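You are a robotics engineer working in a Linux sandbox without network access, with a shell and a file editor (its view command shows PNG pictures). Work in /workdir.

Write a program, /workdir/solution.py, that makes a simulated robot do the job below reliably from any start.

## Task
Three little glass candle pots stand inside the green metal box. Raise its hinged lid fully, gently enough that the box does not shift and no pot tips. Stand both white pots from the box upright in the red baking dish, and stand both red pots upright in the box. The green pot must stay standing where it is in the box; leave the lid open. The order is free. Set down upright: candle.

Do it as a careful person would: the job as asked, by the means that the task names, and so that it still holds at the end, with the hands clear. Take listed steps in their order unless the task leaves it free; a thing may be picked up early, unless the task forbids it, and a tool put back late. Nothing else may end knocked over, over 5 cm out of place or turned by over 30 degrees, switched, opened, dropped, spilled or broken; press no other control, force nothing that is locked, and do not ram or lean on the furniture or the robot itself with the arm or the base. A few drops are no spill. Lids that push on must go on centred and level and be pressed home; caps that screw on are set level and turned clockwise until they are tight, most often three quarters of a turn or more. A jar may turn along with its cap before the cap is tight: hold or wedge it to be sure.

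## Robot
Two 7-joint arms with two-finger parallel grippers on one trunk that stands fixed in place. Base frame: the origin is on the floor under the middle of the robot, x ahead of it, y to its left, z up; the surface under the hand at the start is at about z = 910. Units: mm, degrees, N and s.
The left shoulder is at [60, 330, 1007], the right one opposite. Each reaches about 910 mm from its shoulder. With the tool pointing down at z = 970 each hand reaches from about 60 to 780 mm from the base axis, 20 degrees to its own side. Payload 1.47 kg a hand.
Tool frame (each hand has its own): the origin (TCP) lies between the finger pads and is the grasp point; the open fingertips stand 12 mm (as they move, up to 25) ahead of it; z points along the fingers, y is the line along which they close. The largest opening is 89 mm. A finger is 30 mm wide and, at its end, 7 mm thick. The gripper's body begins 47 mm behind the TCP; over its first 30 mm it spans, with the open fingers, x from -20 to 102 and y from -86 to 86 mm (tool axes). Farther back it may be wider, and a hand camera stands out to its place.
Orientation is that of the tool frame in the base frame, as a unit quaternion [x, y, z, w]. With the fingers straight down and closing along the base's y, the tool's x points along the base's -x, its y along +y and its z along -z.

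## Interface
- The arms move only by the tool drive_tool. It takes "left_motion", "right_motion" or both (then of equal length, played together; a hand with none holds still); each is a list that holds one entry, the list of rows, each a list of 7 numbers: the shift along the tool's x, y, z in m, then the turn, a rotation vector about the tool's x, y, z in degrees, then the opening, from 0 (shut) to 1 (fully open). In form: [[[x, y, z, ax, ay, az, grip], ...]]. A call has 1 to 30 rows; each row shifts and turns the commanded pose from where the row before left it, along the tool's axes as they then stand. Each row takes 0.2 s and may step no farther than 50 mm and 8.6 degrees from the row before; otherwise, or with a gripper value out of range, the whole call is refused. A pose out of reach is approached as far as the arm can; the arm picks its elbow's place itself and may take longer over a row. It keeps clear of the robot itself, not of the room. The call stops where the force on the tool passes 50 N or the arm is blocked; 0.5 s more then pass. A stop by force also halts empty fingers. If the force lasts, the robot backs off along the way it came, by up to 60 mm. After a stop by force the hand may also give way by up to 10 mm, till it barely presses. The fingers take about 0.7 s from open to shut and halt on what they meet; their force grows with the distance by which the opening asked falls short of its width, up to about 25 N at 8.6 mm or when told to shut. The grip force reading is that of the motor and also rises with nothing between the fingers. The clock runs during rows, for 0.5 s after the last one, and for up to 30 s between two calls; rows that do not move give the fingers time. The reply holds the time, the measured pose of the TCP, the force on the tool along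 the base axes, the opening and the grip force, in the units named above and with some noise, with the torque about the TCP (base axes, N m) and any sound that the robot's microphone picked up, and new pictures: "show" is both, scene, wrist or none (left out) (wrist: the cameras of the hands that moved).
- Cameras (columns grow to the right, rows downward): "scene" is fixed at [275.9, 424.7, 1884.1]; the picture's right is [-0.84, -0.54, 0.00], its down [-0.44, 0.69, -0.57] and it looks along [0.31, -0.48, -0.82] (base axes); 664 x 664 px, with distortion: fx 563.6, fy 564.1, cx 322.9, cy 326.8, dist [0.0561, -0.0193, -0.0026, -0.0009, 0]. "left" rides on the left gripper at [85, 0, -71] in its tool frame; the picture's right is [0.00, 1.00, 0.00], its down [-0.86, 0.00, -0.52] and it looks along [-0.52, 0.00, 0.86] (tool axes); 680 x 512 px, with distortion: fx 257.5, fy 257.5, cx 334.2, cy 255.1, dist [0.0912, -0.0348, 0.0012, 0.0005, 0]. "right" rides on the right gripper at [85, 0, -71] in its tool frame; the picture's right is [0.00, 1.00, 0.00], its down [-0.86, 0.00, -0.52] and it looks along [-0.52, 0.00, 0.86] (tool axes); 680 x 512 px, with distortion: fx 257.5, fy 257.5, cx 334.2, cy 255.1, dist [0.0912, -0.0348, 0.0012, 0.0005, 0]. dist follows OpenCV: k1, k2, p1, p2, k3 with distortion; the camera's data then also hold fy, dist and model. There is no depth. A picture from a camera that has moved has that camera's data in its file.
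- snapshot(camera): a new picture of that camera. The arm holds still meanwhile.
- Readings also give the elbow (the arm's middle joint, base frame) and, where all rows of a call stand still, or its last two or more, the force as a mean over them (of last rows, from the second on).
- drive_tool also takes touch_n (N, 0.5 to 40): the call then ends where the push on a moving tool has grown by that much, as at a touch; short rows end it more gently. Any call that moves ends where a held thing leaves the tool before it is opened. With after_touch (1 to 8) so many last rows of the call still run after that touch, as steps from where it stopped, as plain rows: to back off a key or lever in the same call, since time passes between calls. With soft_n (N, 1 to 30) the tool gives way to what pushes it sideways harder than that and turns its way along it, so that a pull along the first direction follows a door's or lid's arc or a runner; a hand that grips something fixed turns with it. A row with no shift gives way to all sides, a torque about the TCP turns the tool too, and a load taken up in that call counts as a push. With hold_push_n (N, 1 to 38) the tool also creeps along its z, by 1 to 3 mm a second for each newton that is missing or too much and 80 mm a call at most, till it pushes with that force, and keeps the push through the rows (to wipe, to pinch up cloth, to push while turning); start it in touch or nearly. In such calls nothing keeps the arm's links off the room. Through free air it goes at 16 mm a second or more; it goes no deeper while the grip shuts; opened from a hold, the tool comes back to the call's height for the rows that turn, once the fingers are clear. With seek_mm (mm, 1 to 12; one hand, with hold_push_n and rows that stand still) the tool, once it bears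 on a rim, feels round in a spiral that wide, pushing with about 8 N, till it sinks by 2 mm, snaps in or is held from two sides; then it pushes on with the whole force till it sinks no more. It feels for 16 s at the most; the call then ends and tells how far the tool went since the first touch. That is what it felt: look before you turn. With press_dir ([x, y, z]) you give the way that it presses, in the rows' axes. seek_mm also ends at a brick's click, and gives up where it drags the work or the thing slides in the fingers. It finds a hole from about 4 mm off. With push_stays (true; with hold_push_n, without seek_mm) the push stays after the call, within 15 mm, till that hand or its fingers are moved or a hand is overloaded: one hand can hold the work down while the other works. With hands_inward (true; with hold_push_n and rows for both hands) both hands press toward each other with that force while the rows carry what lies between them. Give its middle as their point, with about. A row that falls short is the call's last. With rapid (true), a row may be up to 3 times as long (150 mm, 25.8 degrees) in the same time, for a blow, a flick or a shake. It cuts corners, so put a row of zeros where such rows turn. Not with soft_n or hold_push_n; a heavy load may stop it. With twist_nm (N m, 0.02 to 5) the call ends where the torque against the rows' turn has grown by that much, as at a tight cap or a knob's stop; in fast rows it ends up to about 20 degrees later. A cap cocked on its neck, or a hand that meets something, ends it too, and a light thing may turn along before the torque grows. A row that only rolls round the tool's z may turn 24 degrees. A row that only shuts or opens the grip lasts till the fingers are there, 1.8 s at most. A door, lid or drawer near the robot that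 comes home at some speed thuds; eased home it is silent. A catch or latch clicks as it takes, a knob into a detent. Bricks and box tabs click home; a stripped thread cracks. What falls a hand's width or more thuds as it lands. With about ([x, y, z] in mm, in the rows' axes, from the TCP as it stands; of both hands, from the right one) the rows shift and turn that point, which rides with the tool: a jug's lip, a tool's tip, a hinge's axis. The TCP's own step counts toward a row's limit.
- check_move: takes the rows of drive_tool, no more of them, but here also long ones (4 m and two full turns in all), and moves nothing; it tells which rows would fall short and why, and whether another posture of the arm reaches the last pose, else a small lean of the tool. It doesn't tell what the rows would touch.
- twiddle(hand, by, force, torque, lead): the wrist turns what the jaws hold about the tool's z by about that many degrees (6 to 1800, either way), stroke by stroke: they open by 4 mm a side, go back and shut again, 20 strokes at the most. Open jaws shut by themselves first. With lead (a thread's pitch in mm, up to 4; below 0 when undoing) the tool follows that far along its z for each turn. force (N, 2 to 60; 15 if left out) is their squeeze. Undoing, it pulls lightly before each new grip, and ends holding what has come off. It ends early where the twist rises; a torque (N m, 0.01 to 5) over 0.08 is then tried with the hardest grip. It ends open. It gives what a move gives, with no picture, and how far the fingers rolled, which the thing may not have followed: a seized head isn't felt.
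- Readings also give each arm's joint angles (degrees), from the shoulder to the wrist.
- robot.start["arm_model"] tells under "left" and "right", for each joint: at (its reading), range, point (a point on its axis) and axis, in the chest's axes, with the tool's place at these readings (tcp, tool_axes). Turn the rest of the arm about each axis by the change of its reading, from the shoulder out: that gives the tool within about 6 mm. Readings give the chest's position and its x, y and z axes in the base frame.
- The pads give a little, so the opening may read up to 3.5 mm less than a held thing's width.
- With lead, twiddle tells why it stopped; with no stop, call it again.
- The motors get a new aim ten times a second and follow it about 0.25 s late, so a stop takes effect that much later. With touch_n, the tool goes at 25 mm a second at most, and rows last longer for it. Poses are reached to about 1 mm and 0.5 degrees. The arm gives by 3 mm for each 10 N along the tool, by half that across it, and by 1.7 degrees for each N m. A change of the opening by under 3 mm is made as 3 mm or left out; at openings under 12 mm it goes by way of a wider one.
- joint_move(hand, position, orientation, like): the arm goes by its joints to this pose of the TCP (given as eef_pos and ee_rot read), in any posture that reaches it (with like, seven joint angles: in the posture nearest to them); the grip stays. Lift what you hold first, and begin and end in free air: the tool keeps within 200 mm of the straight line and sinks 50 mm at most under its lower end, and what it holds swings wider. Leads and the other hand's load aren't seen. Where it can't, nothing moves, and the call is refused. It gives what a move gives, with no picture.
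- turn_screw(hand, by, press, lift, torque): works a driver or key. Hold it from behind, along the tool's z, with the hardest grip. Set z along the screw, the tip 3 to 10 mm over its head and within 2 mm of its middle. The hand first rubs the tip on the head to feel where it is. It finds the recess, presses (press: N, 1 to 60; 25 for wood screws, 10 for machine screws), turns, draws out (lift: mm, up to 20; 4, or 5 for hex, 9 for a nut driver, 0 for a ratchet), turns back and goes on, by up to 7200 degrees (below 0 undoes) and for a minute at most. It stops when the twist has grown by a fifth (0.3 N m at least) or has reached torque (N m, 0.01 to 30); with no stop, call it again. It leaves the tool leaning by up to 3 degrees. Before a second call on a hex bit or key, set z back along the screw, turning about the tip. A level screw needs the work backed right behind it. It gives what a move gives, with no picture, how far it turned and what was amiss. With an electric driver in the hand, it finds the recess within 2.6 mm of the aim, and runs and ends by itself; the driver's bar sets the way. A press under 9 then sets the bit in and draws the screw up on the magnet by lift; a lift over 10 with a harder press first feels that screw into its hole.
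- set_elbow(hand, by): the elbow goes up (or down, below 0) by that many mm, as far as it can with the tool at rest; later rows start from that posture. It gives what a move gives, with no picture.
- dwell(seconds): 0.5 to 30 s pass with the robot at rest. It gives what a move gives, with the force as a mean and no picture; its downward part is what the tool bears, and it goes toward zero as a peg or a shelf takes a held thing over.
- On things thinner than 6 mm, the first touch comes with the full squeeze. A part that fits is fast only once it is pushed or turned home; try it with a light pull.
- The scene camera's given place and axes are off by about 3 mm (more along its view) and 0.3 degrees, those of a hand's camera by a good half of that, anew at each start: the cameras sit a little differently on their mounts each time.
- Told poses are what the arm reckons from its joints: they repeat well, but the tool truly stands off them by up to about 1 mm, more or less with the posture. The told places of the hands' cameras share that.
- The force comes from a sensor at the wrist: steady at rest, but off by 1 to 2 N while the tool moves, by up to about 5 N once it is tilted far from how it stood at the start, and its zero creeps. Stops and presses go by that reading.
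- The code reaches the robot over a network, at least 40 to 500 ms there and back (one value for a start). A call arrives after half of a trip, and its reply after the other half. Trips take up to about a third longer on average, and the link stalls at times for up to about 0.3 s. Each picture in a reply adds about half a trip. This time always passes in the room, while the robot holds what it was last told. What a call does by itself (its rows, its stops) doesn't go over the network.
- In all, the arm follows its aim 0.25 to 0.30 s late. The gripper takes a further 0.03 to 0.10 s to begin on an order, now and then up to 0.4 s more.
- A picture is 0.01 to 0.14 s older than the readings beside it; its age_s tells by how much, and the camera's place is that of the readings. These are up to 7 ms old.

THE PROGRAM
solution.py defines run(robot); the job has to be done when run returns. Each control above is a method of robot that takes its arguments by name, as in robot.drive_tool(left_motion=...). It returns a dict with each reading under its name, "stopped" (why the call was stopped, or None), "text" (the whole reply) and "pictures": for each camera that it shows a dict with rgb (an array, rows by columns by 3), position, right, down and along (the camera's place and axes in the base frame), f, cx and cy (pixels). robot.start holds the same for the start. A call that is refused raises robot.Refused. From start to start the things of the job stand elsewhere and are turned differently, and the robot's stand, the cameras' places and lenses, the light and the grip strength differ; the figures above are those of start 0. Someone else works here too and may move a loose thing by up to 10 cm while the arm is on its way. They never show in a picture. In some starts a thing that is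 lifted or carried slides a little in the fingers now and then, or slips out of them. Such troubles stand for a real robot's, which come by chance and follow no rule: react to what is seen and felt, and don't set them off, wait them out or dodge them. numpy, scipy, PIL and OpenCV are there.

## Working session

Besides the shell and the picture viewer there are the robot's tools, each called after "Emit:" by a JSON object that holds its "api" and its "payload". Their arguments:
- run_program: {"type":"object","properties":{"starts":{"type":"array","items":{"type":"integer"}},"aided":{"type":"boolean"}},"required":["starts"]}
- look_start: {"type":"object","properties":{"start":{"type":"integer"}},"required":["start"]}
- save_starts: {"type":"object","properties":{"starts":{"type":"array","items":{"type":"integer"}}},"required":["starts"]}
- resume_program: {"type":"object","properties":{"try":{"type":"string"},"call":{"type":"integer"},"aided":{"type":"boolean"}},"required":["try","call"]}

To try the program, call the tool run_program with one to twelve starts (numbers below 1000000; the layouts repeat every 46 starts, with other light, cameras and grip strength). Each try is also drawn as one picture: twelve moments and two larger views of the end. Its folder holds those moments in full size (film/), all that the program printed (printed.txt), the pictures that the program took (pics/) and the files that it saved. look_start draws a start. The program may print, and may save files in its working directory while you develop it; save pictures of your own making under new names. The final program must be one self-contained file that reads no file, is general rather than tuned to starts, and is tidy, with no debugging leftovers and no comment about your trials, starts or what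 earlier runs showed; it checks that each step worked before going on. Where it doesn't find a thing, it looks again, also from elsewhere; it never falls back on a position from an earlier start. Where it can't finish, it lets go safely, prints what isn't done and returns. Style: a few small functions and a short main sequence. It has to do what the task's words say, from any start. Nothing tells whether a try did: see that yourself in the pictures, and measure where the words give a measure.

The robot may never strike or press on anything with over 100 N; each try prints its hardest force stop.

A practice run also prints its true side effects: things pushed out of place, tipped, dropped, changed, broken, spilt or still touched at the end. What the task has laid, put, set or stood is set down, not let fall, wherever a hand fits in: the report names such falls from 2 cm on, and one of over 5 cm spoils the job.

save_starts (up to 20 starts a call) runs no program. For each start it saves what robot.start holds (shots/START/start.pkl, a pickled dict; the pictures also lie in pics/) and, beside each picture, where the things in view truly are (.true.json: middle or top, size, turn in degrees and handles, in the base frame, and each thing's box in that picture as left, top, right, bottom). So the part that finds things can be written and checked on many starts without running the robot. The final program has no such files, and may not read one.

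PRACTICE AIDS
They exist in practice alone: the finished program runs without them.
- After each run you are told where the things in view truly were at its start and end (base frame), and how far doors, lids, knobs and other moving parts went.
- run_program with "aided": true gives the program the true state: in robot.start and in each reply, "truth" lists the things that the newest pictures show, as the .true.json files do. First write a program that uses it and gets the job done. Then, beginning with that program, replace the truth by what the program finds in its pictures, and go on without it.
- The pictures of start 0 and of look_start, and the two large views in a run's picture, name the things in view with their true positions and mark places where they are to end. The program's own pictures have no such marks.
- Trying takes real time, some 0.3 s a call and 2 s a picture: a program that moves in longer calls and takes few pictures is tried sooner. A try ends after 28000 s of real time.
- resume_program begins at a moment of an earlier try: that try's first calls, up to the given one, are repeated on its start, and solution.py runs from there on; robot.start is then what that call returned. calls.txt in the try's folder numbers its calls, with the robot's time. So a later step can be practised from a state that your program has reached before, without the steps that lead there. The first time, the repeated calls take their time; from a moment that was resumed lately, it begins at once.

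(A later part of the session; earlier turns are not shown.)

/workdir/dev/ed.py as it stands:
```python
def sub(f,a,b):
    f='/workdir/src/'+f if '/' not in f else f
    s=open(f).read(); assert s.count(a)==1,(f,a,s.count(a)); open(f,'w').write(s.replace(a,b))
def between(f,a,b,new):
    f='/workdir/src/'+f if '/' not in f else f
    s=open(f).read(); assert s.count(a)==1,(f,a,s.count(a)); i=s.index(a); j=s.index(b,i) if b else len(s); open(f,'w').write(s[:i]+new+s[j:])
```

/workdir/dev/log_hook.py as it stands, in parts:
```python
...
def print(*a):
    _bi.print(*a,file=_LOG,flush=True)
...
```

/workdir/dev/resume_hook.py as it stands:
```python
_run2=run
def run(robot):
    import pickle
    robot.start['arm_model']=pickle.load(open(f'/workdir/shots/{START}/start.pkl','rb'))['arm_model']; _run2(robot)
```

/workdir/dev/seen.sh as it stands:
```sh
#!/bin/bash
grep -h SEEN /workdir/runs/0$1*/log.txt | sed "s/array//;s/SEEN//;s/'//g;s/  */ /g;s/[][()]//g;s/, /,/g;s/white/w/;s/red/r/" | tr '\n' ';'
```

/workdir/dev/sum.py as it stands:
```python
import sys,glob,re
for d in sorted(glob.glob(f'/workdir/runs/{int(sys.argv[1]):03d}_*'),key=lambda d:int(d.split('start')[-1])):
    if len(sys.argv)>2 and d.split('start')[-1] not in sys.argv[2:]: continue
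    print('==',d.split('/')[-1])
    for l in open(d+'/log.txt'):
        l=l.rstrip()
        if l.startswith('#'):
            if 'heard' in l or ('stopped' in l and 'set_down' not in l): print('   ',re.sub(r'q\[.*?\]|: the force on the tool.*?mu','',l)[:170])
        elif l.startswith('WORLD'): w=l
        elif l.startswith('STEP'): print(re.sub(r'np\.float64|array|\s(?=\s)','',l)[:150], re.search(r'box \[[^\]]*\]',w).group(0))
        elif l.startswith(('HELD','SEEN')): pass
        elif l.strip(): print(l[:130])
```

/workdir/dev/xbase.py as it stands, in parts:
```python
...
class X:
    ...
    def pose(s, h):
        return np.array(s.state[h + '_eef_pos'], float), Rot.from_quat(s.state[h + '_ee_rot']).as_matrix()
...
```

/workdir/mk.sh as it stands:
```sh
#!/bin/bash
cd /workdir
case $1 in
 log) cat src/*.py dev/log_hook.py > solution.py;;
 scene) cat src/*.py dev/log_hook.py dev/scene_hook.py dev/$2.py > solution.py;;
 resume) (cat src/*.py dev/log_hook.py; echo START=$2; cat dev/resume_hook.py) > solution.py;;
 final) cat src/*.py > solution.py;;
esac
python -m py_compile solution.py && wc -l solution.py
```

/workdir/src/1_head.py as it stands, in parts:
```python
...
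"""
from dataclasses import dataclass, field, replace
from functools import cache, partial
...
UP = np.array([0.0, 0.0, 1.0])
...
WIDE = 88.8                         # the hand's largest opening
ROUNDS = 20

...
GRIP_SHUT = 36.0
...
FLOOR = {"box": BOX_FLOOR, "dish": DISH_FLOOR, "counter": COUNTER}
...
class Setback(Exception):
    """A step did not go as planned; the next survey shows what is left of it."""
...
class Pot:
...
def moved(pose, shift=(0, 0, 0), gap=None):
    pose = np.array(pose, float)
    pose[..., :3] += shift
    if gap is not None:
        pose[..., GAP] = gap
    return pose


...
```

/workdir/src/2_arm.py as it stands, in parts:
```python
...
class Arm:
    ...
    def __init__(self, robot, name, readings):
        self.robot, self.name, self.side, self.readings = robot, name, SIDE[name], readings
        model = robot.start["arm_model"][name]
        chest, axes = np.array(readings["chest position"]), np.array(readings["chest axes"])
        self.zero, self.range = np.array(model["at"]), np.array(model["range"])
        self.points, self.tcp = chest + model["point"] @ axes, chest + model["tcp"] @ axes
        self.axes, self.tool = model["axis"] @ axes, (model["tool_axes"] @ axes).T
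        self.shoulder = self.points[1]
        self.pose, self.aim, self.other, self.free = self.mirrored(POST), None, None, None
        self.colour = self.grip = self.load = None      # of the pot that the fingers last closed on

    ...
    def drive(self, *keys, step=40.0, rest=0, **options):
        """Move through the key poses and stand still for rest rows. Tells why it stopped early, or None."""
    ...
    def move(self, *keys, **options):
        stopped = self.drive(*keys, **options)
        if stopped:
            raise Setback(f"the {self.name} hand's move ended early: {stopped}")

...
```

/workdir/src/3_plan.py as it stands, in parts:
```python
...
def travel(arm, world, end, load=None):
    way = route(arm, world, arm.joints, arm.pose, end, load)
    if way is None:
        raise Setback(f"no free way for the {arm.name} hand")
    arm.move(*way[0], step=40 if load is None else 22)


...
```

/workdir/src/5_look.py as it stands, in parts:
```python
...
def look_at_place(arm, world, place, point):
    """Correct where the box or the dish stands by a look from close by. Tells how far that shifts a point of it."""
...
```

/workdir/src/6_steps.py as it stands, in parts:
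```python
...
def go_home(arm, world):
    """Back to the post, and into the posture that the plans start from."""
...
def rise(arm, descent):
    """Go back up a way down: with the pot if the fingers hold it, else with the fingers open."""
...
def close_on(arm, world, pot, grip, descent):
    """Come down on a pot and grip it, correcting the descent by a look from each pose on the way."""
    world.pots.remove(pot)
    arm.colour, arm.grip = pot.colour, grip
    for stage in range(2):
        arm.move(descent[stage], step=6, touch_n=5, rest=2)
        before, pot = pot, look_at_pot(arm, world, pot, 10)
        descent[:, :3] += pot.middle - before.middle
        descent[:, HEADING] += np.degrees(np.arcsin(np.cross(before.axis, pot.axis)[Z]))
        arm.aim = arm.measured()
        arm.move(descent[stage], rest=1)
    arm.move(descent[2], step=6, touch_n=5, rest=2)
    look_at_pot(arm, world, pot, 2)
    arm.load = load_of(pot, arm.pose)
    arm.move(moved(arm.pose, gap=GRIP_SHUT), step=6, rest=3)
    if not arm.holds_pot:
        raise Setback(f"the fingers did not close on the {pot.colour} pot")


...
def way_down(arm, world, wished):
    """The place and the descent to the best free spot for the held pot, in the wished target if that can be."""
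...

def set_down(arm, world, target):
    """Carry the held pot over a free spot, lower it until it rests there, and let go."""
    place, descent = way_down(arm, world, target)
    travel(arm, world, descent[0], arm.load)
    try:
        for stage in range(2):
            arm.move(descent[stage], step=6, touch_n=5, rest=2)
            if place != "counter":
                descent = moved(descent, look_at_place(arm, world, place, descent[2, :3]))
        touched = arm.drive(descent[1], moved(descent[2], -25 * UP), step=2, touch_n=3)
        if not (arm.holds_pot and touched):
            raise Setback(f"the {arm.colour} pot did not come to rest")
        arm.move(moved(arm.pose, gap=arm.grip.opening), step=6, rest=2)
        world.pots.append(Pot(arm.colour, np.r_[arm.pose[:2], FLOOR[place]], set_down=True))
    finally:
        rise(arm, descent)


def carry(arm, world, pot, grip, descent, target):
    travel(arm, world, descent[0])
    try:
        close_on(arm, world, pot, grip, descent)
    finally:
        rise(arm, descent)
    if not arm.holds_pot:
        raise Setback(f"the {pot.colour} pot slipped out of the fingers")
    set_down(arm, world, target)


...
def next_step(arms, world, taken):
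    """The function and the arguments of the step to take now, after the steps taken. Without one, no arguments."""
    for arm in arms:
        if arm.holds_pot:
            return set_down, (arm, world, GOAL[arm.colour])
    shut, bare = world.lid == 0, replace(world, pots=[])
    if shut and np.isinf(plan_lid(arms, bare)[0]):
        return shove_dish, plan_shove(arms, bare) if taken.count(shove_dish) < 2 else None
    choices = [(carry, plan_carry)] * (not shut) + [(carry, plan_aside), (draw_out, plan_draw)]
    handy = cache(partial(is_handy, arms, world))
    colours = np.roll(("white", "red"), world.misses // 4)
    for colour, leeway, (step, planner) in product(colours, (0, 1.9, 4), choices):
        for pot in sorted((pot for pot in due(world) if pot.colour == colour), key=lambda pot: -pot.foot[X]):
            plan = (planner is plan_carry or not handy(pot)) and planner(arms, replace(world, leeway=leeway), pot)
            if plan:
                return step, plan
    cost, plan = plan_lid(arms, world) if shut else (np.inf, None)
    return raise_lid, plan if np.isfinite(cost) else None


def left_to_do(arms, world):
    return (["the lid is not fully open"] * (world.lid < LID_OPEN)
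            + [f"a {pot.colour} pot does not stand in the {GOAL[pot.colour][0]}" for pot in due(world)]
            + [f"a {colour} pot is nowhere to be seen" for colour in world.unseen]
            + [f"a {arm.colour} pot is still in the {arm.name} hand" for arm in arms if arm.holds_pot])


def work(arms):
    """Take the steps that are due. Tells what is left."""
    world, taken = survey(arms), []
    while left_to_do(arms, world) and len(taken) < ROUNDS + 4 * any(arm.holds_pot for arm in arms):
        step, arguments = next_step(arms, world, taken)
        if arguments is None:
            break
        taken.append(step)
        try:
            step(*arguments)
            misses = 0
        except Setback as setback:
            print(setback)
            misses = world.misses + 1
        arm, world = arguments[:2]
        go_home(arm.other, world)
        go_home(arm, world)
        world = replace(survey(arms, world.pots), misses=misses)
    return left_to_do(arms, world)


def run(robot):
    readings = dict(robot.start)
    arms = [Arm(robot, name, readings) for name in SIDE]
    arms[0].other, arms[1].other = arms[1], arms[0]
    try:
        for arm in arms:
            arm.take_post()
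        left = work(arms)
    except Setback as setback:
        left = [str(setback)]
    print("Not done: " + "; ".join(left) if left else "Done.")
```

```bash
cd /workdir && tail -3 runs/043_start18/calls.txt; ./mk.sh resume 18
```

```text
132 345.4 s drive_tool
133 345.7 s snapshot
134 346.1 s snapshot
1311 solution.py
```

Emit:
{"api": "resume_program", "payload": {"try": "043_start18", "call": 132, "aided": true}}

```text
start 18: the program ran to its end; ended at 634 s after 121 calls; force stops 0; side effects: none; picture: runs/044_start18/film.png
truly, at the start (base frame, mm): cash box lid middle [548.0, 178.0, 986.0], turned to -0.0 degrees (shut 0.0, open 105.0); dish top [544.0, -229.0, 915.0], turned -50.0 degrees; votive candle middle [777.0, 384.0, 937.0], turned -120.0 degrees; votive candle middle [658.0, 414.0, 937.0], turned -116.0 degrees; baking dish middle [544.0, -229.0, 939.0], turned -50.0 degrees; cash box middle [550.0, 178.0, 936.0], turned -90.0 degrees
truly, at the end (base frame, mm): cash box lid middle [681.0, 177.0, 1044.0], turned to 105.0 degrees (shut 0.0, open 105.0); votive candle middle [516.0, -194.0, 942.0], turned 16.0 degrees; dish top [544.0, -229.0, 915.0], turned -50.0 degrees; votive candle middle [573.0, -265.0, 942.0], turned -65.0 degrees; votive candle middle [554.0, 252.0, 941.0], turned -168.0 degrees; cash box top [551.0, 178.0, 914.0], turned -90.0 degrees; votive candle middle [551.0, 107.0, 941.0], turned 160.0 degrees; votive candle middle [551.0, 178.0, 941.0], turned 0.0 degrees; baking dish middle [544.0, -229.0, 939.0], turned -50.0 degrees; cash box middle [551.0, 178.0, 936.0], turned -90.0 degrees; kettle lid middle [657.0, 715.0, 1061.0], turned -160.0 degrees; sponge middle [735.0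, -540.0, 925.0]
truly, parts that move: cash box lid turns from 0 (shut) to 105 (open) degrees: -0 at the start, -0 to 105 on the way, 105 at the end; pull-out bread board slides from 0 (shut) to 300 (open) mm: 0 at the start, 0 to 0 on the way, 0 at the end; utensil drawer slides from 0 (shut) to 390 (open) mm: 0 at the start, 0 to 0 on the way, 0 at the end; blind vane two turns from 0 (shut) to 70 (open) degrees: 0 at the start, 0 to 0 on the way, 0 at the end; blind vane three turns from 0 (shut) to 70 (open) degrees: 0 at the start, 0 to 0 on the way, 0 at the end; blind vane one turns from 0 (shut) to 70 (open) degrees: 0 at the start, 0 to 0 on the way, 0 at the end; blind vane four turns from 0 (shut) to 70 (open) degrees: 0 at the start, 0 to 0 on the way, 0 at the end
{'Done.': 1}
```

```bash
cd /workdir; python dev/sum.py 44; dev/seen.sh 44; grep WORLD runs/044_start18/log.txt | head -1 | cut -c1-400
```

```text
== 044_start18
STEP carry right white[ 577. -263. 915.] (14, 19.0, 0.0) [-3. 14.] dish 4s box [553.2 181.8  -0.6]
STEP carry left white[ 520. -192. 915.] (14, 19.0, 0.0) [-49. 14.] dish 5s box [553.  181.9  -0.5]
STEP carry right red[556. 106. 914.] (6, 19.0, 0.0) [71. 6.] box 11s box [553.1 181.7  -0.4]
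STEP carry left red[746. 298. 910.] (66, 5, 0.0) [-83. 66.] ('counter', 10, 250) 16s box [553.1 181.8  -0.4]
STEP carry left red[568. 436. 910.] (6, 19.0, 0.0) [12. 6.] box 3s box [553.1 181.8  -0.4]
Done.
END
 0.93,w,-2.7,-2.7,1.0; 0.95,w,-0.2,0.8,1.0; 0.96,w,-0.5,0. ,1.0; 0.96,w, 0. ,-0.5,1.0; 0.96,w,-1.4,-0.9,1.0; 0.91,w,0.,0.,1.0; 0.96,r,-1.,1.,1.0; 0.94,r, 0.5,-1.2,1.0; 0.86,r, 0.5,-2.5,1.0; 0.88,r,-2.7,-4.7,1.0; 0.91,r,-0.7,0.6,1.0; 0.93,r,-0.5,-0.5,1.0; 0.91,r,-4.,-2.,1.0; 0.88,r, 0.3,-0.2,1.0; 0.86,r,-2.,-1.,1.0;WORLD box [553.2 181.8  -0.6] lid 105.0 dish [ 545.9 -229.1  130. ] wall 872.0 [('white', [521.0, -192.0, 915.0], ''), ('red', [556.5, 106.0, 914.0], ''), ('green', [552.5, 180.0, 914.0], ''), ('white', [577.0, -263.0, 915.0], ''), ('red', [743.0, 298.0, 910.0], '')] []
```

```bash
cd /workdir && python - <<'E'
import sys; sys.path.insert(0,'dev')
from ed import *
sub('2_arm.py','self.colour = self.grip = self.load = None      # of the pot that the fingers last closed on','self.colour = self.grip = self.load = self.source = None      # of the pot that the fingers last closed on')
sub('6_steps.py','    arm.colour, arm.grip = pot.colour, grip\n','    arm.colour, arm.grip, arm.source = pot.colour, grip, (world, descent)\n')
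between('6_steps.py','def set_down(','def carry(','''def lower(arm, descent):
    """Take the held pot down the last part of a descent until it rests, and let go."""
    touched = arm.drive(descent[1], moved(descent[2], -25 * UP), step=2, touch_n=3)
    if not (arm.holds_pot and touched):
        raise Setback(f"the {arm.colour} pot did not come to rest")
    arm.move(moved(arm.pose, gap=arm.grip.opening), step=6, rest=2)


def set_down(arm, world, target):
    """Carry the held pot over a free spot, look at that again on the way down, and leave the pot there."""
    place, descent = way_down(arm, world, target)
    travel(arm, world, descent[0], arm.load)
    try:
        for stage in range(2):
            arm.move(descent[stage], step=6, touch_n=5, rest=2)
            if place != "counter":
                descent = moved(descent, look_at_place(arm, world, place, descent[2, :3]))
        lower(arm, descent)
        world.pots.append(Pot(arm.colour, np.r_[arm.pose[:2], FLOOR[place]], set_down=True))
    finally:
        rise(arm, descent)


def put_back(arm, world, descent):
    """Leave the held pot where it was taken from."""
    descent = moved(descent, gap=GRIP_SHUT)
    travel(arm, world, descent[0], arm.load)
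    try:
        lower(arm, descent)
    finally:
        rise(arm, descent)
    go_home(arm, world)


''')
sub('6_steps.py','''            + [f"a {colour} pot is nowhere to be seen" for colour in world.unseen]
            + [f"a {arm.colour} pot is still in the {arm.name} hand" for arm in arms if arm.holds_pot])''','''            + [f"a {colour} pot is nowhere to be seen" for colour in world.unseen]
            + [f"a {arm.colour} pot could not be set down" for arm in arms if arm.holds_pot])''')
sub('6_steps.py','len(taken) < ROUNDS + 4 * any(arm.holds_pot for arm in arms):','len(taken) < ROUNDS:')
sub('6_steps.py','''    print("Not done''','''    for arm in arms:
        if arm.holds_pot:
            with suppress(Setback):
                put_back(arm, *arm.source)
    print("Not done''')
sub('1_head.py','from dataclasses import','from contextlib import suppress\nfrom dataclasses import')
sub('1_head.py','ROUNDS = 20','ROUNDS = 24')
E
./mk.sh log
```

```text
1327 solution.py
```

Emit:
{"api": "run_program", "payload": {"starts": [25,26,27,28,29,30,31,32], "aided": true}}

```text
start 25: the program ran to its end; ended at 466 s after 182 calls; force stops 0; side effects: none; picture: runs/045_start25/film.png
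truly, at the start (base frame, mm): cash box lid middle [648.0, -74.0, 986.0], turned to -0.0 degrees (shut 0.0, open 105.0); dish top [555.0, -335.0, 915.0], turned 6.0 degrees; votive candle middle [494.0, 74.0, 937.0], turned -103.0 degrees; votive candle middle [468.0, 384.0, 937.0], turned -67.0 degrees; baking dish middle [555.0, -335.0, 939.0], turned 6.0 degrees
truly, at the end (base frame, mm): cash box lid middle [781.0, -74.0, 1044.0], turned to 105.0 degrees (shut 0.0, open 105.0); votive candle middle [509.0, -338.0, 942.0], turned -81.0 degrees; dish top [555.0, -335.0, 915.0], turned 6.0 degrees; votive candle middle [603.0, -328.0, 942.0], turned -67.0 degrees; votive candle middle [653.0, -3.0, 941.0], turned -141.0 degrees; cash box top [651.0, -74.0, 914.0], turned -90.0 degrees; votive candle middle [653.0, -147.0, 941.0], turned 146.0 degrees; votive candle middle [651.0, -74.0, 941.0], turned 0.0 degrees; baking dish middle [555.0, -335.0, 939.0], turned 6.0 degrees
truly, parts that move: cash box lid turns from 0 (shut) to 105 (open) degrees: -0 at the start, -0 to 105 on the way, 105 at the end; utensil drawer slides from 0 (shut) to 390 (open) mm: 0 at the start, 0 to 0 on the way, 0 at the end; blind vane seven turns from 0 (shut) to 70 (open) degrees: 0 at the start, 0 to 0 on the way, 0 at the end; blind vane six turns from 0 (shut) to 70 (open) degrees: 0 at the start, 0 to 0 on the way, 0 at the end; blind vane eight turns from 0 (shut) to 70 (open) degrees: 0 at the start, 0 to 0 on the way, 0 at the end; blind vane five turns from 0 (shut) to 70 (open) degrees: 0 at the start, 0 to 0 on the way, 0 at the end; blind vane nine turns from 0 (shut) to 70 (open) degrees: 0 at the start, 0 to 0 on the way, 0 at the end
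{'Done.': 1}

start 26: the program ran to its end; ended at 448 s after 180 calls; force stops 0; side effects: none; picture: runs/045_start26/film.png
truly, at the start (base frame, mm): cash box lid middle [598.0, 35.0, 986.0], turned to -0.0 degrees (shut 0.0, open 105.0); dish top [569.0, -288.0, 915.0], turned -55.0 degrees; votive candle middle [774.0, 236.0, 937.0], turned -32.0 degrees; votive candle middle [378.0, 234.0, 937.0], turned -62.0 degrees; baking dish middle [569.0, -288.0, 939.0], turned -55.0 degrees; cash box middle [600.0, 35.0, 936.0], turned -90.0 degrees
truly, at the end (base frame, mm): cash box lid middle [731.0, 34.0, 1044.0], turned to 105.0 degrees (shut 0.0, open 105.0); votive candle middle [545.0, -250.0, 942.0], turned -60.0 degrees; dish top [569.0, -288.0, 915.0], turned -55.0 degrees; votive candle middle [597.0, -325.0, 942.0], turned -69.0 degrees; votive candle middle [603.0, -39.0, 941.0], turned -96.0 degrees; cash box top [601.0, 35.0, 914.0], turned -90.0 degrees; votive candle middle [606.0, 110.0, 941.0], turned -117.0 degrees; votive candle middle [601.0, 35.0, 941.0], turned 0.0 degrees; baking dish middle [569.0, -288.0, 939.0], turned -55.0 degrees; kettle lid middle [707.0, 565.0, 1061.0], turned -160.0 degrees; stove kettle middle [720.0, 570.0, 1038.0], turned -160.0 degrees
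truly, parts that move: cash box lid turns from 0 (shut) to 105 (open) degrees: -0 at the start, -0 to 105 on the way, 105 at the end; pull-out bread board slides from 0 (shut) to 300 (open) mm: 0 at the start, 0 to 0 on the way, 0 at the end; utensil drawer slides from 0 (shut) to 390 (open) mm: 0 at the start, 0 to 0 on the way, 0 at the end
{'the red pot is not where it was': 1, 'Done.': 1}

start 27: the program ran to its end; ended at 371 s after 158 calls; force stops 0; side effects: none; picture: runs/045_start27/film.png
truly, at the start (base frame, mm): cash box lid middle [548.0, 152.0, 986.0], turned to -0.0 degrees (shut 0.0, open 105.0); dish top [537.0, -179.0, 915.0], turned 162.0 degrees; votive candle middle [557.0, 396.0, 937.0], turned 58.0 degrees; votive candle middle [335.0, 415.0, 937.0], turned -106.0 degrees; cash box middle [550.0, 152.0, 936.0], turned -90.0 degrees; baking dish middle [537.0, -179.0, 939.0], turned 162.0 degrees
truly, at the end (base frame, mm): cash box lid middle [681.0, 151.0, 1044.0], turned to 105.0 degrees (shut 0.0, open 105.0); votive candle middle [493.0, -165.0, 942.0], turned 23.0 degrees; dish top [537.0, -179.0, 915.0], turned 162.0 degrees; votive candle middle [575.0, -195.0, 942.0], turned -56.0 degrees; votive candle middle [553.0, 78.0, 941.0], turned -17.0 degrees; cash box top [551.0, 152.0, 914.0], turned -91.0 degrees; votive candle middle [553.0, 225.0, 941.0], turned 164.0 degrees; votive candle middle [551.0, 152.0, 941.0], turned -1.0 degrees; baking dish middle [537.0, -179.0, 939.0], turned 162.0 degrees; cash box middle [551.0, 152.0, 936.0], turned -91.0 degrees; kettle lid middle [657.0, 715.0, 1061.0], turned -160.0 degrees; sponge middle [735.0, -540.0, 925.0]
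truly, parts that move: cash box lid turns from 0 (shut) to 105 (open) degrees: -0 at the start, -0 to 105 on the way, 105 at the end; pull-out bread board slides from 0 (shut) to 300 (open) mm: 0 at the start, 0 to 0 on the way, 0 at the end; utensil drawer slides from 0 (shut) to 390 (open) mm: 0 at the start, 0 to 0 on the way, 0 at the end; blind vane four turns from 0 (shut) to 70 (open) degrees: 0 at the start, 0 to 0 on the way, 0 at the end
{'Done.': 1}

start 28: the program ran to its end; ended at 532 s after 220 calls; force stops 0; side effects: none; picture: runs/045_start28/film.png
truly, at the start (base frame, mm): cash box lid middle [598.0, 8.0, 986.0], turned to -0.0 degrees (shut 0.0, open 105.0); dish top [585.0, -316.0, 915.0], turned -28.0 degrees; votive candle middle [773.0, 324.0, 937.0], turned -16.0 degrees; votive candle middle [411.0, 175.0, 937.0], turned -171.0 degrees; cash box middle [600.0, 8.0, 936.0], turned -90.0 degrees; baking dish middle [585.0, -316.0, 939.0], turned -28.0 degrees
truly, at the end (base frame, mm): cash box lid middle [731.0, 8.0, 1044.0], turned to 105.0 degrees (shut 0.0, open 105.0); votive candle middle [548.0, -296.0, 942.0], turned -80.0 degrees; dish top [585.0, -316.0, 915.0], turned -28.0 degrees; votive candle middle [625.0, -337.0, 942.0], turned -63.0 degrees; votive candle middle [600.0, -63.0, 941.0], turned -75.0 degrees; cash box top [601.0, 9.0, 914.0], turned -90.0 degrees; votive candle middle [605.0, 86.0, 941.0], turned -159.0 degrees; votive candle middle [601.0, 9.0, 941.0], turned 0.0 degrees; baking dish middle [585.0, -316.0, 939.0], turned -28.0 degrees; kettle lid middle [707.0, 615.0, 1061.0], turned -160.0 degrees; stove kettle middle [720.0, 620.0, 1038.0], turned -160.0 degrees
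truly, parts that move: cash box lid turns from 0 (shut) to 105 (open) degrees: -0 at the start, -0 to 105 on the way, 105 at the end; pull-out bread board slides from 0 (shut) to 300 (open) mm: 0 at the start, 0 to 0 on the way, 0 at the end; utensil drawer slides from 0 (shut) to 390 (open) mm: 0 at the start, 0 to 0 on the way, 0 at the end; blind vane five turns from 0 (shut) to 70 (open) degrees: 0 at the start, 0 to 0 on the way, 0 at the end; blind vane seven turns from 0 (shut) to 70 (open) degrees: 0 at the start, 0 to 0 on the way, 0 at the end; blind vane six turns from 0 (shut) to 70 (open) degrees: 0 at the start, 0 to 0 on the way, 0 at the end
{"the right hand's move ended early: stopped in row 6 (right hand): the held thing left the ": 1, 'the white pot slipped out of the fingers': 1, 'Done.': 1}

start 29: the program ran to its end; ended at 373 s after 151 calls; force stops 0; side effects: none; picture: runs/045_start29/film.png
truly, at the start (base frame, mm): cash box lid middle [548.0, -18.0, 986.0], turned to -0.0 degrees (shut 0.0, open 105.0); dish top [482.0, -261.0, 915.0], turned 0.0 degrees; votive candle middle [580.0, 417.0, 937.0], turned 84.0 degrees; votive candle middle [636.0, 338.0, 937.0], turned -146.0 degrees; cash box middle [550.0, -18.0, 936.0], turned -90.0 degrees; baking dish middle [482.0, -261.0, 939.0], turned 0.0 degrees
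truly, at the end (base frame, mm): cash box lid middle [681.0, -18.0, 1044.0], turned to 105.0 degrees (shut 0.0, open 105.0); votive candle middle [440.0, -263.0, 942.0], turned -58.0 degrees; dish top [482.0, -261.0, 915.0], turned 0.0 degrees; votive candle middle [527.0, -261.0, 942.0], turned -45.0 degrees; votive candle middle [556.0, 53.0, 941.0], turned 5.0 degrees; cash box top [551.0, -19.0, 914.0], turned -90.0 degrees; votive candle middle [552.0, -92.0, 941.0], turned 142.0 degrees; votive candle middle [551.0, -19.0, 941.0], turned 0.0 degrees; baking dish middle [482.0, -261.0, 939.0], turned 0.0 degrees; pepper shaker middle [740.0, -288.0, 948.0], turned 0.0 degrees; kettle lid middle [657.0, 715.0, 1061.0], turned -160.0 degrees; sponge middle [735.0, -540.0, 925.0]
truly, parts that move: cash box lid turns from 0 (shut) to 105 (open) degrees: -0 at the start, -0 to 105 on the way, 105 at the end; pull-out bread board slides from 0 (shut) to 300 (open) mm: 0 at the start, 0 to 0 on the way, 0 at the end; utensil drawer slides from 0 (shut) to 390 (open) mm: 0 at the start, 0 to 0 on the way, 0 at the end; blind vane seven turns from 0 (shut) to 70 (open) degrees: 0 at the start, 0 to 0 on the way, 0 at the end; blind vane six turns from 0 (shut) to 70 (open) degrees: 0 at the start, 0 to 0 on the way, 0 at the end; blind vane eight turns from 0 (shut) to 70 (open) degrees: 0 at the start, 0 to 0 on the way, 0 at the end; blind vane five turns from 0 (shut) to 70 (open) degrees: 0 at the start, 0 to 0 on the way, 0 at the end; blind vane nine turns from 0 (shut) to 70 (open) degrees: 0 at the start, 0 to 0 on the way, 0 at the end
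{'Done.': 1}

start 30: the program ran to its end; ended at 536 s after 190 calls; force stops 0; side effects: none; picture: runs/045_start30/film.png
truly, at the start (base frame, mm): cash box lid middle [548.0, -32.0, 986.0], turned to -0.0 degrees (shut 0.0, open 105.0); dish top [492.0, -370.0, 915.0], turned 115.0 degrees; votive candle middle [699.0, 106.0, 937.0], turned 157.0 degrees; votive candle middle [336.0, 202.0, 937.0], turned -159.0 degrees; cash box middle [550.0, -32.0, 936.0], turned -90.0 degrees; baking dish middle [492.0, -370.0, 939.0], turned 115.0 degrees
truly, at the end (base frame, mm): cash box lid middle [682.0, -31.0, 1044.0], turned to 105.0 degrees (shut 0.0, open 105.0); votive candle middle [478.0, -332.0, 942.0], turned -81.0 degrees; dish top [492.0, -370.0, 915.0], turned 115.0 degrees; votive candle middle [511.0, -410.0, 942.0], turned -84.0 degrees; votive candle middle [553.0, -106.0, 941.0], turned 107.0 degrees; cash box top [552.0, -32.0, 914.0], turned -89.0 degrees; votive candle middle [552.0, 42.0, 941.0], turned -157.0 degrees; votive candle middle [552.0, -32.0, 941.0], turned 1.0 degrees; baking dish middle [492.0, -370.0, 939.0], turned 115.0 degrees; kettle lid middle [657.0, 515.0, 1061.0], turned -160.0 degrees; stove kettle middle [670.0, 520.0, 1038.0], turned -160.0 degrees; pepper shaker middle [740.0, -302.0, 948.0], turned 0.0 degrees
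truly, parts that move: cash box lid turns from 0 (shut) to 105 (open) degrees: -0 at the start, -0 to 105 on the way, 105 at the end; pull-out bread board slides from 0 (shut) to 300 (open) mm: 0 at the start, 0 to 0 on the way, 0 at the end; utensil drawer slides from 0 (shut) to 390 (open) mm: 0 at the start, 0 to 0 on the way, 0 at the end; blind vane four turns from 0 (shut) to 70 (open) degrees: 0 at the start, 0 to 0 on the way, 0 at the end; blind vane five turns from 0 (shut) to 70 (open) degrees: 0 at the start, 0 to 0 on the way, 0 at the end; blind vane three turns from 0 (shut) to 70 (open) degrees: 0 at the start, 0 to 0 on the way, 0 at the end; blind vane six turns from 0 (shut) to 70 (open) degrees: 0 at the start, 0 to 0 on the way, 0 at the end
{'Done.': 1}

start 31: the program ran to its end; ended at 406 s after 157 calls; force stops 0; side effects: none; picture: runs/045_start31/film.png
truly, at the start (base frame, mm): cash box lid middle [598.0, -47.0, 986.0], turned to -0.0 degrees (shut 0.0, open 105.0); dish top [550.0, -317.0, 915.0], turned 0.0 degrees; votive candle middle [573.0, 224.0, 937.0], turned -89.0 degrees; votive candle middle [390.0, 57.0, 937.0], turned 128.0 degrees; cash box middle [600.0, -47.0, 936.0], turned -90.0 degrees
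truly, at the end (base frame, mm): cash box lid middle [731.0, -48.0, 1044.0], turned to 105.0 degrees (shut 0.0, open 105.0); votive candle middle [597.0, -318.0, 942.0], turned -74.0 degrees; dish top [550.0, -317.0, 915.0], turned 0.0 degrees; votive candle middle [507.0, -318.0, 942.0], turned -70.0 degrees; votive candle middle [603.0, 21.0, 941.0], turned -147.0 degrees; cash box top [601.0, -47.0, 914.0], turned -91.0 degrees; votive candle middle [602.0, -118.0, 941.0], turned 149.0 degrees; votive candle middle [601.0, -47.0, 941.0], turned -1.0 degrees; baking dish middle [550.0, -317.0, 939.0], turned 0.0 degrees; kettle lid middle [707.0, 665.0, 1061.0], turned -160.0 degrees
truly, parts that move: cash box lid turns from 0 (shut) to 105 (open) degrees: -0 at the start, -0 to 105 on the way, 105 at the end
{'Done.': 1}

start 32: the program ran to its end; ended at 406 s after 157 calls; force stops 0; side effects: none; picture: runs/045_start32/film.png
truly, at the start (base frame, mm): cash box lid middle [598.0, -30.0, 986.0], turned to -0.0 degrees (shut 0.0, open 105.0); dish top [550.0, -300.0, 915.0], turned 0.0 degrees; votive candle middle [828.0, 334.0, 937.0], turned 43.0 degrees; votive candle middle [538.0, 427.0, 937.0], turned 150.0 degrees
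truly, at the end (base frame, mm): cash box lid middle [732.0, -29.0, 1044.0], turned to 105.0 degrees (shut 0.0, open 105.0); votive candle middle [506.0, -301.0, 942.0], turned -71.0 degrees; dish top [550.0, -300.0, 915.0], turned 0.0 degrees; votive candle middle [594.0, -301.0, 942.0], turned -69.0 degrees; votive candle middle [602.0, 44.0, 941.0], turned -35.0 degrees; cash box top [602.0, -30.0, 914.0], turned -90.0 degrees; votive candle middle [604.0, -104.0, 941.0], turned 70.0 degrees; votive candle middle [602.0, -30.0, 941.0], turned 0.0 degrees; baking dish middle [550.0, -300.0, 939.0], turned 0.0 degrees
truly, parts that move: cash box lid turns from 0 (shut) to 105 (open) degrees: -0 at the start, -0 to 105 on the way, 105 at the end; pull-out bread board slides from 0 (shut) to 300 (open) mm: 0 at the start, 0 to 0 on the way, 0 at the end; utensil drawer slides from 0 (shut) to 390 (open) mm: 0 at the start, 0 to 0 on the way, 0 at the end; blind vane seven turns from 0 (shut) to 70 (open) degrees: 0 at the start, 0 to 0 on the way, 0 at the end; blind vane six turns from 0 (shut) to 70 (open) degrees: 0 at the start, 0 to 0 on the way, 0 at the end; blind vane eight turns from 0 (shut) to 70 (open) degrees: 0 at the start, 0 to 0 on the way, 0 at the end; blind vane five turns from 0 (shut) to 70 (open) degrees: 0 at the start, 0 to 0 on the way, 0 at the end; blind vane nine turns from 0 (shut) to 70 (open) degrees: 0 at the start, 0 to 0 on the way, 0 at the end
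{'Done.': 1}
```

```bash
cd /workdir && python dev/sum.py 45 28 30 26 | cut -c1-200
```

```text
== 045_start26
STEP raise_lid right (30,) (-58, -55, 52) (-6, 25, 52, 100) 21s box [601.4  36.7   0.3]
STEP carry right white[604. 113. 914.] (14, 19.0, 0.0) [69. 14.] dish 15s box [603.1  37.9  -0.1]
STEP carry right white[602. -38. 914.] (6, 19.0, 0.0) [68. 6.] dish 7s box [603.2  37.7  -0.3]
STEP carry left red[778. 238. 910.] (22, 5, 0.0) [-37. 22.] box 7s box [603.1  37.7  -0.2]
the red pot is not where it was
STEP carry left red[727. 285. 910.] (6, 19.0, 0.0) [-4. 6.] box 4s box [603.2  37.6  -0.1]
STEP carry left red[382. 236. 910.] (6, 19.0, 0.0) [-16. 6.] box 6s box [603.3  37.9  -0.2]
Done.
END
== 045_start28
STEP raise_lid right (30,) (-58, -55, 52) (-6, 25, 52, 100) 18s box [600.1  10.3  -0.1]
STEP carry right white[600. 86. 914.] (14, 19.0, 0.0) [68. 14.] dish 12s box [602.   11.5  -0.9]
    #76 191s carry/set_down/travel r [ 552.    54.9 1089.2] F[-0.2, 0.5, -0.1] g36.0/0  stopped in row 6 (right hand): the held thing left the tool; the comma {'heard': 'thud
the right hand's move ended early: stopped in row 6 (right hand): the held thing left the tool; the commanded pose is now the meas
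STEP carry right white[598. -63. 914.] (6, 19.0, 0.0) [66. 6.] dish 11s box [602.1  11.6  -0.8]
    #93 234s carry/rise/back_out r [ 601.3  -67.1 1040.6] F[0.0, 0.3, 0.5] g36.0/0  stopped in row 11 (right hand): the held thing left the tool; the comm
the white pot slipped out of the fingers
STEP carry right white[603. -60. 914.] (6, 19.0, 0.0) [66. 6.] dish 9s box [601.9  11.7  -0.7]
STEP carry right white[577. 80. 914.] (22, 5, 0.0) [88. 22.] dish 14s box [602.    9.9  -0.5]
STEP carry left red[772. 326. 910.] (14, 19.0, 0.0) [-0. 14.] box 6s box [601.8  11.8  -0.8]
STEP carry right red[412. 176. 910.] (14, 19.0, 0.0) [55. 14.] box 4s box [602.1  11.9  -0.9]
Done.
END
== 045_start30
STEP carry left red[704. 103. 910.] (14, 19.0, 0.0) [-9. 14.] ('counter', 10, 250) 12s box [551.8 -32.4   0.1]
STEP raise_lid left (30,) (-58, -55, 52) (-6, 25, 52, 100) 20s box [551.4 -32.6  -0. ]
STEP carry right white[554. 43. 914.] (6, 19.0, 0.0) [77. 6.] dish 14s box [554.1 -32.5   1. ]
STEP carry right white[ 552. -107. 914.] (6, 19.0, 0.0) [64. 6.] dish 7s box [554.  -32.4   0.9]
STEP carry left red[562. 219. 910.] (14, 19.0, 0.0) [-12. 14.] box 8s box [554.1 -32.8   0.8]
STEP carry right red[336. 200. 910.] (14, 19.0, 0.0) [62. 14.] box 5s box [554.4 -32.1   0.7]
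Done.
END
```

Emit:
{"api": "run_program", "payload": {"starts": [33,34,35,36,37,38,39,8], "aided": true}}

```text
start 33: the program ran to its end; ended at 364 s after 153 calls; force stops 0; side effects: none; picture: runs/046_start33/film.png
truly, at the start (base frame, mm): cash box lid middle [598.0, 20.0, 986.0], turned to -0.0 degrees (shut 0.0, open 105.0); dish top [591.0, -298.0, 915.0], turned 86.0 degrees; votive candle middle [438.0, 248.0, 937.0], turned 159.0 degrees; votive candle middle [513.0, 232.0, 937.0], turned -78.0 degrees; cash box middle [600.0, 20.0, 936.0], turned -90.0 degrees
truly, at the end (base frame, mm): cash box lid middle [731.0, 21.0, 1044.0], turned to 105.0 degrees (shut 0.0, open 105.0); votive candle middle [590.0, -343.0, 942.0], turned -64.0 degrees; dish top [591.0, -298.0, 915.0], turned 86.0 degrees; votive candle middle [598.0, -253.0, 942.0], turned -58.0 degrees; votive candle middle [603.0, 93.0, 941.0], turned 170.0 degrees; cash box top [601.0, 20.0, 914.0], turned -90.0 degrees; votive candle middle [602.0, -55.0, 941.0], turned -127.0 degrees; votive candle middle [601.0, 20.0, 941.0], turned 0.0 degrees; baking dish middle [591.0, -298.0, 939.0], turned 86.0 degrees; kettle lid middle [707.0, 615.0, 1061.0], turned -160.0 degrees; stove kettle middle [720.0, 620.0, 1038.0], turned -160.0 degrees
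truly, parts that move: cash box lid turns from 0 (shut) to 105 (open) degrees: -0 at the start, -0 to 105 on the way, 105 at the end; pull-out bread board slides from 0 (shut) to 300 (open) mm: 0 at the start, 0 to 0 on the way, 0 at the end; utensil drawer slides from 0 (shut) to 390 (open) mm: 0 at the start, 0 to 0 on the way, 0 at the end; blind vane five turns from 0 (shut) to 70 (open) degrees: 0 at the start, 0 to 0 on the way, 0 at the end; blind vane six turns from 0 (shut) to 70 (open) degrees: 0 at the start, 0 to 0 on the way, 0 at the end; blind vane seven turns from 0 (shut) to 70 (open) degrees: 0 at the start, 0 to 0 on the way, 0 at the end
{'Done.': 1}

start 34: the program ran to its end; ended at 399 s after 151 calls; force stops 0; side effects: none; picture: runs/046_start34/film.png
truly, at the start (base frame, mm): cash box lid middle [557.0, 0.0, 986.0], turned to -0.0 degrees (shut 0.0, open 105.0); dish top [487.0, -240.0, 915.0], turned 176.0 degrees; votive candle middle [741.0, 331.0, 937.0], turned 90.0 degrees; votive candle middle [638.0, 207.0, 937.0], turned -142.0 degrees; baking dish middle [487.0, -240.0, 939.0], turned 176.0 degrees; cash box middle [559.0, 0.0, 936.0], turned -90.0 degrees
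truly, at the end (base frame, mm): cash box lid middle [690.0, 2.0, 1044.0], turned to 105.0 degrees (shut 0.0, open 105.0); votive candle middle [525.0, -244.0, 942.0], turned -54.0 degrees; dish top [487.0, -240.0, 915.0], turned 177.0 degrees; votive candle middle [441.0, -237.0, 942.0], turned -63.0 degrees; votive candle middle [562.0, -73.0, 941.0], turned 21.0 degrees; cash box top [560.0, 1.0, 914.0], turned -89.0 degrees; votive candle middle [560.0, 72.0, 941.0], turned 163.0 degrees; votive candle middle [560.0, 1.0, 941.0], turned 1.0 degrees; baking dish middle [487.0, -240.0, 939.0], turned 177.0 degrees; kettle lid middle [707.0, 665.0, 1061.0], turned -160.0 degrees; pepper shaker middle [749.0, -270.0, 948.0], turned 0.0 degrees
truly, parts that move: cash box lid turns from 0 (shut) to 105 (open) degrees: -0 at the start, -0 to 105 on the way, 105 at the end; blind vane six turns from 0 (shut) to 70 (open) degrees: 0 at the start, 0 to 0 on the way, 0 at the end; blind vane five turns from 0 (shut) to 70 (open) degrees: 0 at the start, 0 to 0 on the way, 0 at the end; blind vane seven turns from 0 (shut) to 70 (open) degrees: 0 at the start, 0 to 0 on the way, 0 at the end
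{'Done.': 1}

start 35: the program ran to its end; ended at 563 s after 217 calls; force stops 0; side effects: none; picture: runs/046_start35/film.png
truly, at the start (base frame, mm): cash box lid middle [648.0, -74.0, 986.0], turned to -0.0 degrees (shut 0.0, open 105.0); dish top [603.0, -320.0, 915.0], turned -176.0 degrees; votive candle middle [911.0, 193.0, 937.0], turned -108.0 degrees; votive candle middle [429.0, 220.0, 937.0], turned 43.0 degrees
truly, at the end (base frame, mm): cash box lid middle [781.0, -73.0, 1044.0], turned to 105.0 degrees (shut 0.0, open 105.0); votive candle middle [557.0, -324.0, 942.0], turned -79.0 degrees; dish top [603.0, -320.0, 915.0], turned -176.0 degrees; votive candle middle [647.0, -317.0, 942.0], turned -65.0 degrees; votive candle middle [653.0, -150.0, 941.0], turned -177.0 degrees; cash box top [651.0, -74.0, 914.0], turned -90.0 degrees; votive candle middle [653.0, -1.0, 941.0], turned -15.0 degrees; votive candle middle [651.0, -74.0, 941.0], turned 0.0 degrees; baking dish middle [603.0, -320.0, 939.0], turned -176.0 degrees
truly, parts that move: cash box lid turns from 0 (shut) to 105 (open) degrees: -0 at the start, -0 to 105 on the way, 105 at the end; blind vane seven turns from 0 (shut) to 70 (open) degrees: 0 at the start, 0 to 0 on the way, 0 at the end; blind vane six turns from 0 (shut) to 70 (open) degrees: 0 at the start, 0 to 0 on the way, 0 at the end; blind vane eight turns from 0 (shut) to 70 (open) degrees: 0 at the start, 0 to 0 on the way, 0 at the end; blind vane five turns from 0 (shut) to 70 (open) degrees: 0 at the start, 0 to 0 on the way, 0 at the end; blind vane nine turns from 0 (shut) to 70 (open) degrees: 0 at the start, 0 to 0 on the way, 0 at the end
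{'Done.': 1}

start 36: the program ran to its end; ended at 521 s after 201 calls; force stops 0; side effects: none; picture: runs/046_start36/film.png
truly, at the start (base frame, mm): cash box lid middle [631.0, -50.0, 986.0], turned to -0.0 degrees (shut 0.0, open 105.0); dish top [485.0, -384.0, 915.0], turned 15.0 degrees; votive candle middle [599.0, 277.0, 937.0], turned -141.0 degrees; votive candle middle [420.0, 112.0, 937.0], turned 95.0 degrees
truly, at the end (base frame, mm): cash box lid middle [765.0, -51.0, 1044.0], turned to 105.0 degrees (shut 0.0, open 105.0); votive candle middle [439.0, -394.0, 942.0], turned -82.0 degrees; dish top [485.0, -384.0, 915.0], turned 15.0 degrees; votive candle middle [527.0, -371.0, 942.0], turned -75.0 degrees; votive candle middle [639.0, 22.0, 941.0], turned 157.0 degrees; cash box top [635.0, -49.0, 914.0], turned -91.0 degrees; votive candle middle [638.0, -122.0, 941.0], turned 114.0 degrees; votive candle middle [635.0, -49.0, 941.0], turned -1.0 degrees; baking dish middle [485.0, -384.0, 939.0], turned 15.0 degrees; kettle lid middle [707.0, 615.0, 1061.0], turned -160.0 degrees; stove kettle middle [720.0, 620.0, 1038.0], turned -160.0 degrees
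truly, parts that move: cash box lid turns from 0 (shut) to 105 (open) degrees: -0 at the start, -0 to 105 on the way, 105 at the end; pull-out bread board slides from 0 (shut) to 300 (open) mm: 0 at the start, 0 to 0 on the way, 0 at the end; utensil drawer slides from 0 (shut) to 390 (open) mm: 0 at the start, 0 to 0 on the way, 0 at the end; blind vane four turns from 0 (shut) to 70 (open) degrees: 0 at the start, 0 to 0 on the way, 0 at the end; blind vane three turns from 0 (shut) to 70 (open) degrees: 0 at the start, 0 to 0 on the way, 0 at the end; blind vane five turns from 0 (shut) to 70 (open) degrees: 0 at the start, 0 to 0 on the way, 0 at the end; blind vane two turns from 0 (shut) to 70 (open) degrees: 0 at the start, 0 to 0 on the way, 0 at the end; blind vane six turns from 0 (shut) to 70 (open) degrees: 0 at the start, 0 to 0 on the way, 0 at the end
{'the catch did not come undone': 1, 'Done.': 1}

start 37: the program ran to its end; ended at 366 s after 149 calls; force stops 0; side effects: none; picture: runs/046_start37/film.png
truly, at the start (base frame, mm): cash box lid middle [598.0, 160.0, 986.0], turned to -0.0 degrees (shut 0.0, open 105.0); dish top [479.0, -141.0, 915.0], turned -36.0 degrees; votive candle middle [510.0, 336.0, 937.0], turned -24.0 degrees; votive candle middle [659.0, 383.0, 937.0], turned -122.0 degrees; baking dish middle [479.0, -141.0, 939.0], turned -36.0 degrees
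truly, at the end (base frame, mm): cash box lid middle [731.0, 159.0, 1044.0], turned to 105.0 degrees (shut 0.0, open 105.0); votive candle middle [444.0, -114.0, 942.0], turned 20.0 degrees; dish top [479.0, -141.0, 915.0], turned -36.0 degrees; votive candle middle [517.0, -166.0, 942.0], turned 27.0 degrees; votive candle middle [605.0, 233.0, 941.0], turned -75.0 degrees; cash box top [601.0, 160.0, 914.0], turned -90.0 degrees; votive candle middle [603.0, 87.0, 941.0], turned 169.0 degrees; votive candle middle [601.0, 160.0, 941.0], turned 0.0 degrees; baking dish middle [479.0, -141.0, 939.0], turned -36.0 degrees; cash box middle [601.0, 160.0, 936.0], turned -90.0 degrees
truly, parts that move: cash box lid turns from 0 (shut) to 105 (open) degrees: -0 at the start, -0 to 105 on the way, 105 at the end; blind vane two turns from 0 (shut) to 70 (open) degrees: 0 at the start, 0 to 0 on the way, 0 at the end; blind vane one turns from 0 (shut) to 70 (open) degrees: 0 at the start, 0 to 0 on the way, 0 at the end
{'Done.': 1}

start 38: the program ran to its end; ended at 382 s after 157 calls; force stops 0; side effects: none; picture: runs/046_start38/film.png
truly, at the start (base frame, mm): cash box lid middle [598.0, 72.0, 986.0], turned to -0.0 degrees (shut 0.0, open 105.0); dish top [471.0, -326.0, 915.0], turned 14.0 degrees; votive candle middle [740.0, 270.0, 937.0], turned -48.0 degrees; votive candle middle [455.0, 118.0, 937.0], turned 169.0 degrees; baking dish middle [471.0, -326.0, 939.0], turned 14.0 degrees; cash box middle [600.0, 72.0, 936.0], turned -90.0 degrees
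truly, at the end (base frame, mm): cash box lid middle [731.0, 71.0, 1044.0], turned to 105.0 degrees (shut 0.0, open 105.0); votive candle middle [516.0, -317.0, 942.0], turned -80.0 degrees; dish top [471.0, -326.0, 915.0], turned 14.0 degrees; votive candle middle [427.0, -335.0, 942.0], turned -73.0 degrees; votive candle middle [601.0, 3.0, 941.0], turned -80.0 degrees; cash box top [601.0, 72.0, 914.0], turned -91.0 degrees; votive candle middle [602.0, 141.0, 941.0], turned 129.0 degrees; votive candle middle [601.0, 72.0, 941.0], turned -1.0 degrees; baking dish middle [471.0, -326.0, 939.0], turned 14.0 degrees; kettle lid middle [707.0, 665.0, 1061.0], turned -160.0 degrees
truly, parts that move: cash box lid turns from 0 (shut) to 105 (open) degrees: -0 at the start, -0 to 105 on the way, 105 at the end; pull-out bread board slides from 0 (shut) to 300 (open) mm: 0 at the start, 0 to 0 on the way, 0 at the end; utensil drawer slides from 0 (shut) to 390 (open) mm: 0 at the start, 0 to 0 on the way, 0 at the end; blind vane three turns from 0 (shut) to 70 (open) degrees: 0 at the start, 0 to 0 on the way, 0 at the end; blind vane two turns from 0 (shut) to 70 (open) degrees: 0 at the start, 0 to 0 on the way, 0 at the end; blind vane four turns from 0 (shut) to 70 (open) degrees: 0 at the start, 0 to 0 on the way, 0 at the end; blind vane one turns from 0 (shut) to 70 (open) degrees: 0 at the start, 0 to 0 on the way, 0 at the end; blind vane five turns from 0 (shut) to 70 (open) degrees: 0 at the start, 0 to 0 on the way, 0 at the end
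{'Done.': 1}

start 39: the program ran to its end; ended at 366 s after 154 calls; force stops 0; side effects: none; picture: runs/046_start39/film.png
truly, at the start (base frame, mm): cash box lid middle [624.0, -50.0, 986.0], turned to -0.0 degrees (shut 0.0, open 105.0); dish top [565.0, -348.0, 915.0], turned -35.0 degrees; votive candle middle [789.0, 246.0, 937.0], turned -169.0 degrees; votive candle middle [556.0, 337.0, 937.0], turned 88.0 degrees
truly, at the end (base frame, mm): cash box lid middle [757.0, -49.0, 1044.0], turned to 105.0 degrees (shut 0.0, open 105.0); votive candle middle [527.0, -323.0, 942.0], turned -71.0 degrees; dish top [565.0, -348.0, 915.0], turned -35.0 degrees; votive candle middle [601.0, -373.0, 942.0], turned -57.0 degrees; votive candle middle [624.0, 27.0, 941.0], turned 169.0 degrees; cash box top [627.0, -50.0, 914.0], turned -90.0 degrees; votive candle middle [628.0, -126.0, 941.0], turned 8.0 degrees; votive candle middle [627.0, -50.0, 941.0], turned 0.0 degrees; baking dish middle [565.0, -348.0, 939.0], turned -35.0 degrees; kettle lid middle [657.0, 615.0, 1061.0], turned -160.0 degrees; stove kettle middle [670.0, 620.0, 1038.0], turned -160.0 degrees
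truly, parts that move: cash box lid turns from 0 (shut) to 105 (open) degrees: -0 at the start, -0 to 105 on the way, 105 at the end; blind vane six turns from 0 (shut) to 70 (open) degrees: 0 at the start, 0 to 0 on the way, 0 at the end; blind vane five turns from 0 (shut) to 70 (open) degrees: 0 at the start, 0 to 0 on the way, 0 at the end; blind vane seven turns from 0 (shut) to 70 (open) degrees: 0 at the start, 0 to 0 on the way, 0 at the end; blind vane four turns from 0 (shut) to 70 (open) degrees: 0 at the start, 0 to 0 on the way, 0 at the end; blind vane eight turns from 0 (shut) to 70 (open) degrees: 0 at the start, 0 to 0 on the way, 0 at the end; blind vane three turns from 0 (shut) to 70 (open) degrees: 0 at the start, 0 to 0 on the way, 0 at the end
{'Done.': 1}

start 8: the program ran to its end; ended at 415 s after 155 calls; force stops 0; side effects: none; picture: runs/046_start8/film.png
truly, at the start (base frame, mm): cash box lid middle [583.0, -50.0, 986.0], turned to -0.0 degrees (shut 0.0, open 105.0); dish top [573.0, -390.0, 915.0], turned 173.0 degrees; votive candle middle [693.0, 286.0, 937.0], turned -141.0 degrees; votive candle middle [690.0, 183.0, 937.0], turned 25.0 degrees
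truly, at the end (base frame, mm): cash box lid middle [716.0, -51.0, 1044.0], turned to 105.0 degrees (shut 0.0, open 105.0); votive candle middle [615.0, -397.0, 942.0], turned -81.0 degrees; dish top [573.0, -390.0, 915.0], turned 173.0 degrees; votive candle middle [530.0, -384.0, 942.0], turned -79.0 degrees; votive candle middle [587.0, -123.0, 941.0], turned 152.0 degrees; cash box top [586.0, -50.0, 914.0], turned -90.0 degrees; votive candle middle [590.0, 24.0, 941.0], turned -31.0 degrees; votive candle middle [586.0, -50.0, 941.0], turned 0.0 degrees; baking dish middle [573.0, -390.0, 939.0], turned 173.0 degrees; kettle lid middle [757.0, 615.0, 1061.0], turned -160.0 degrees; pepper shaker middle [775.0, -320.0, 948.0], turned 0.0 degrees
truly, parts that move: cash box lid turns from 0 (shut) to 105 (open) degrees: -0 at the start, -0 to 105 on the way, 105 at the end; pull-out bread board slides from 0 (shut) to 300 (open) mm: 0 at the start, 0 to 0 on the way, 0 at the end; utensil drawer slides from 0 (shut) to 390 (open) mm: 0 at the start, 0 to 0 on the way, 0 at the end; blind vane four turns from 0 (shut) to 70 (open) degrees: 0 at the start, 0 to 0 on the way, 0 at the end
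{'Done.': 1}
```

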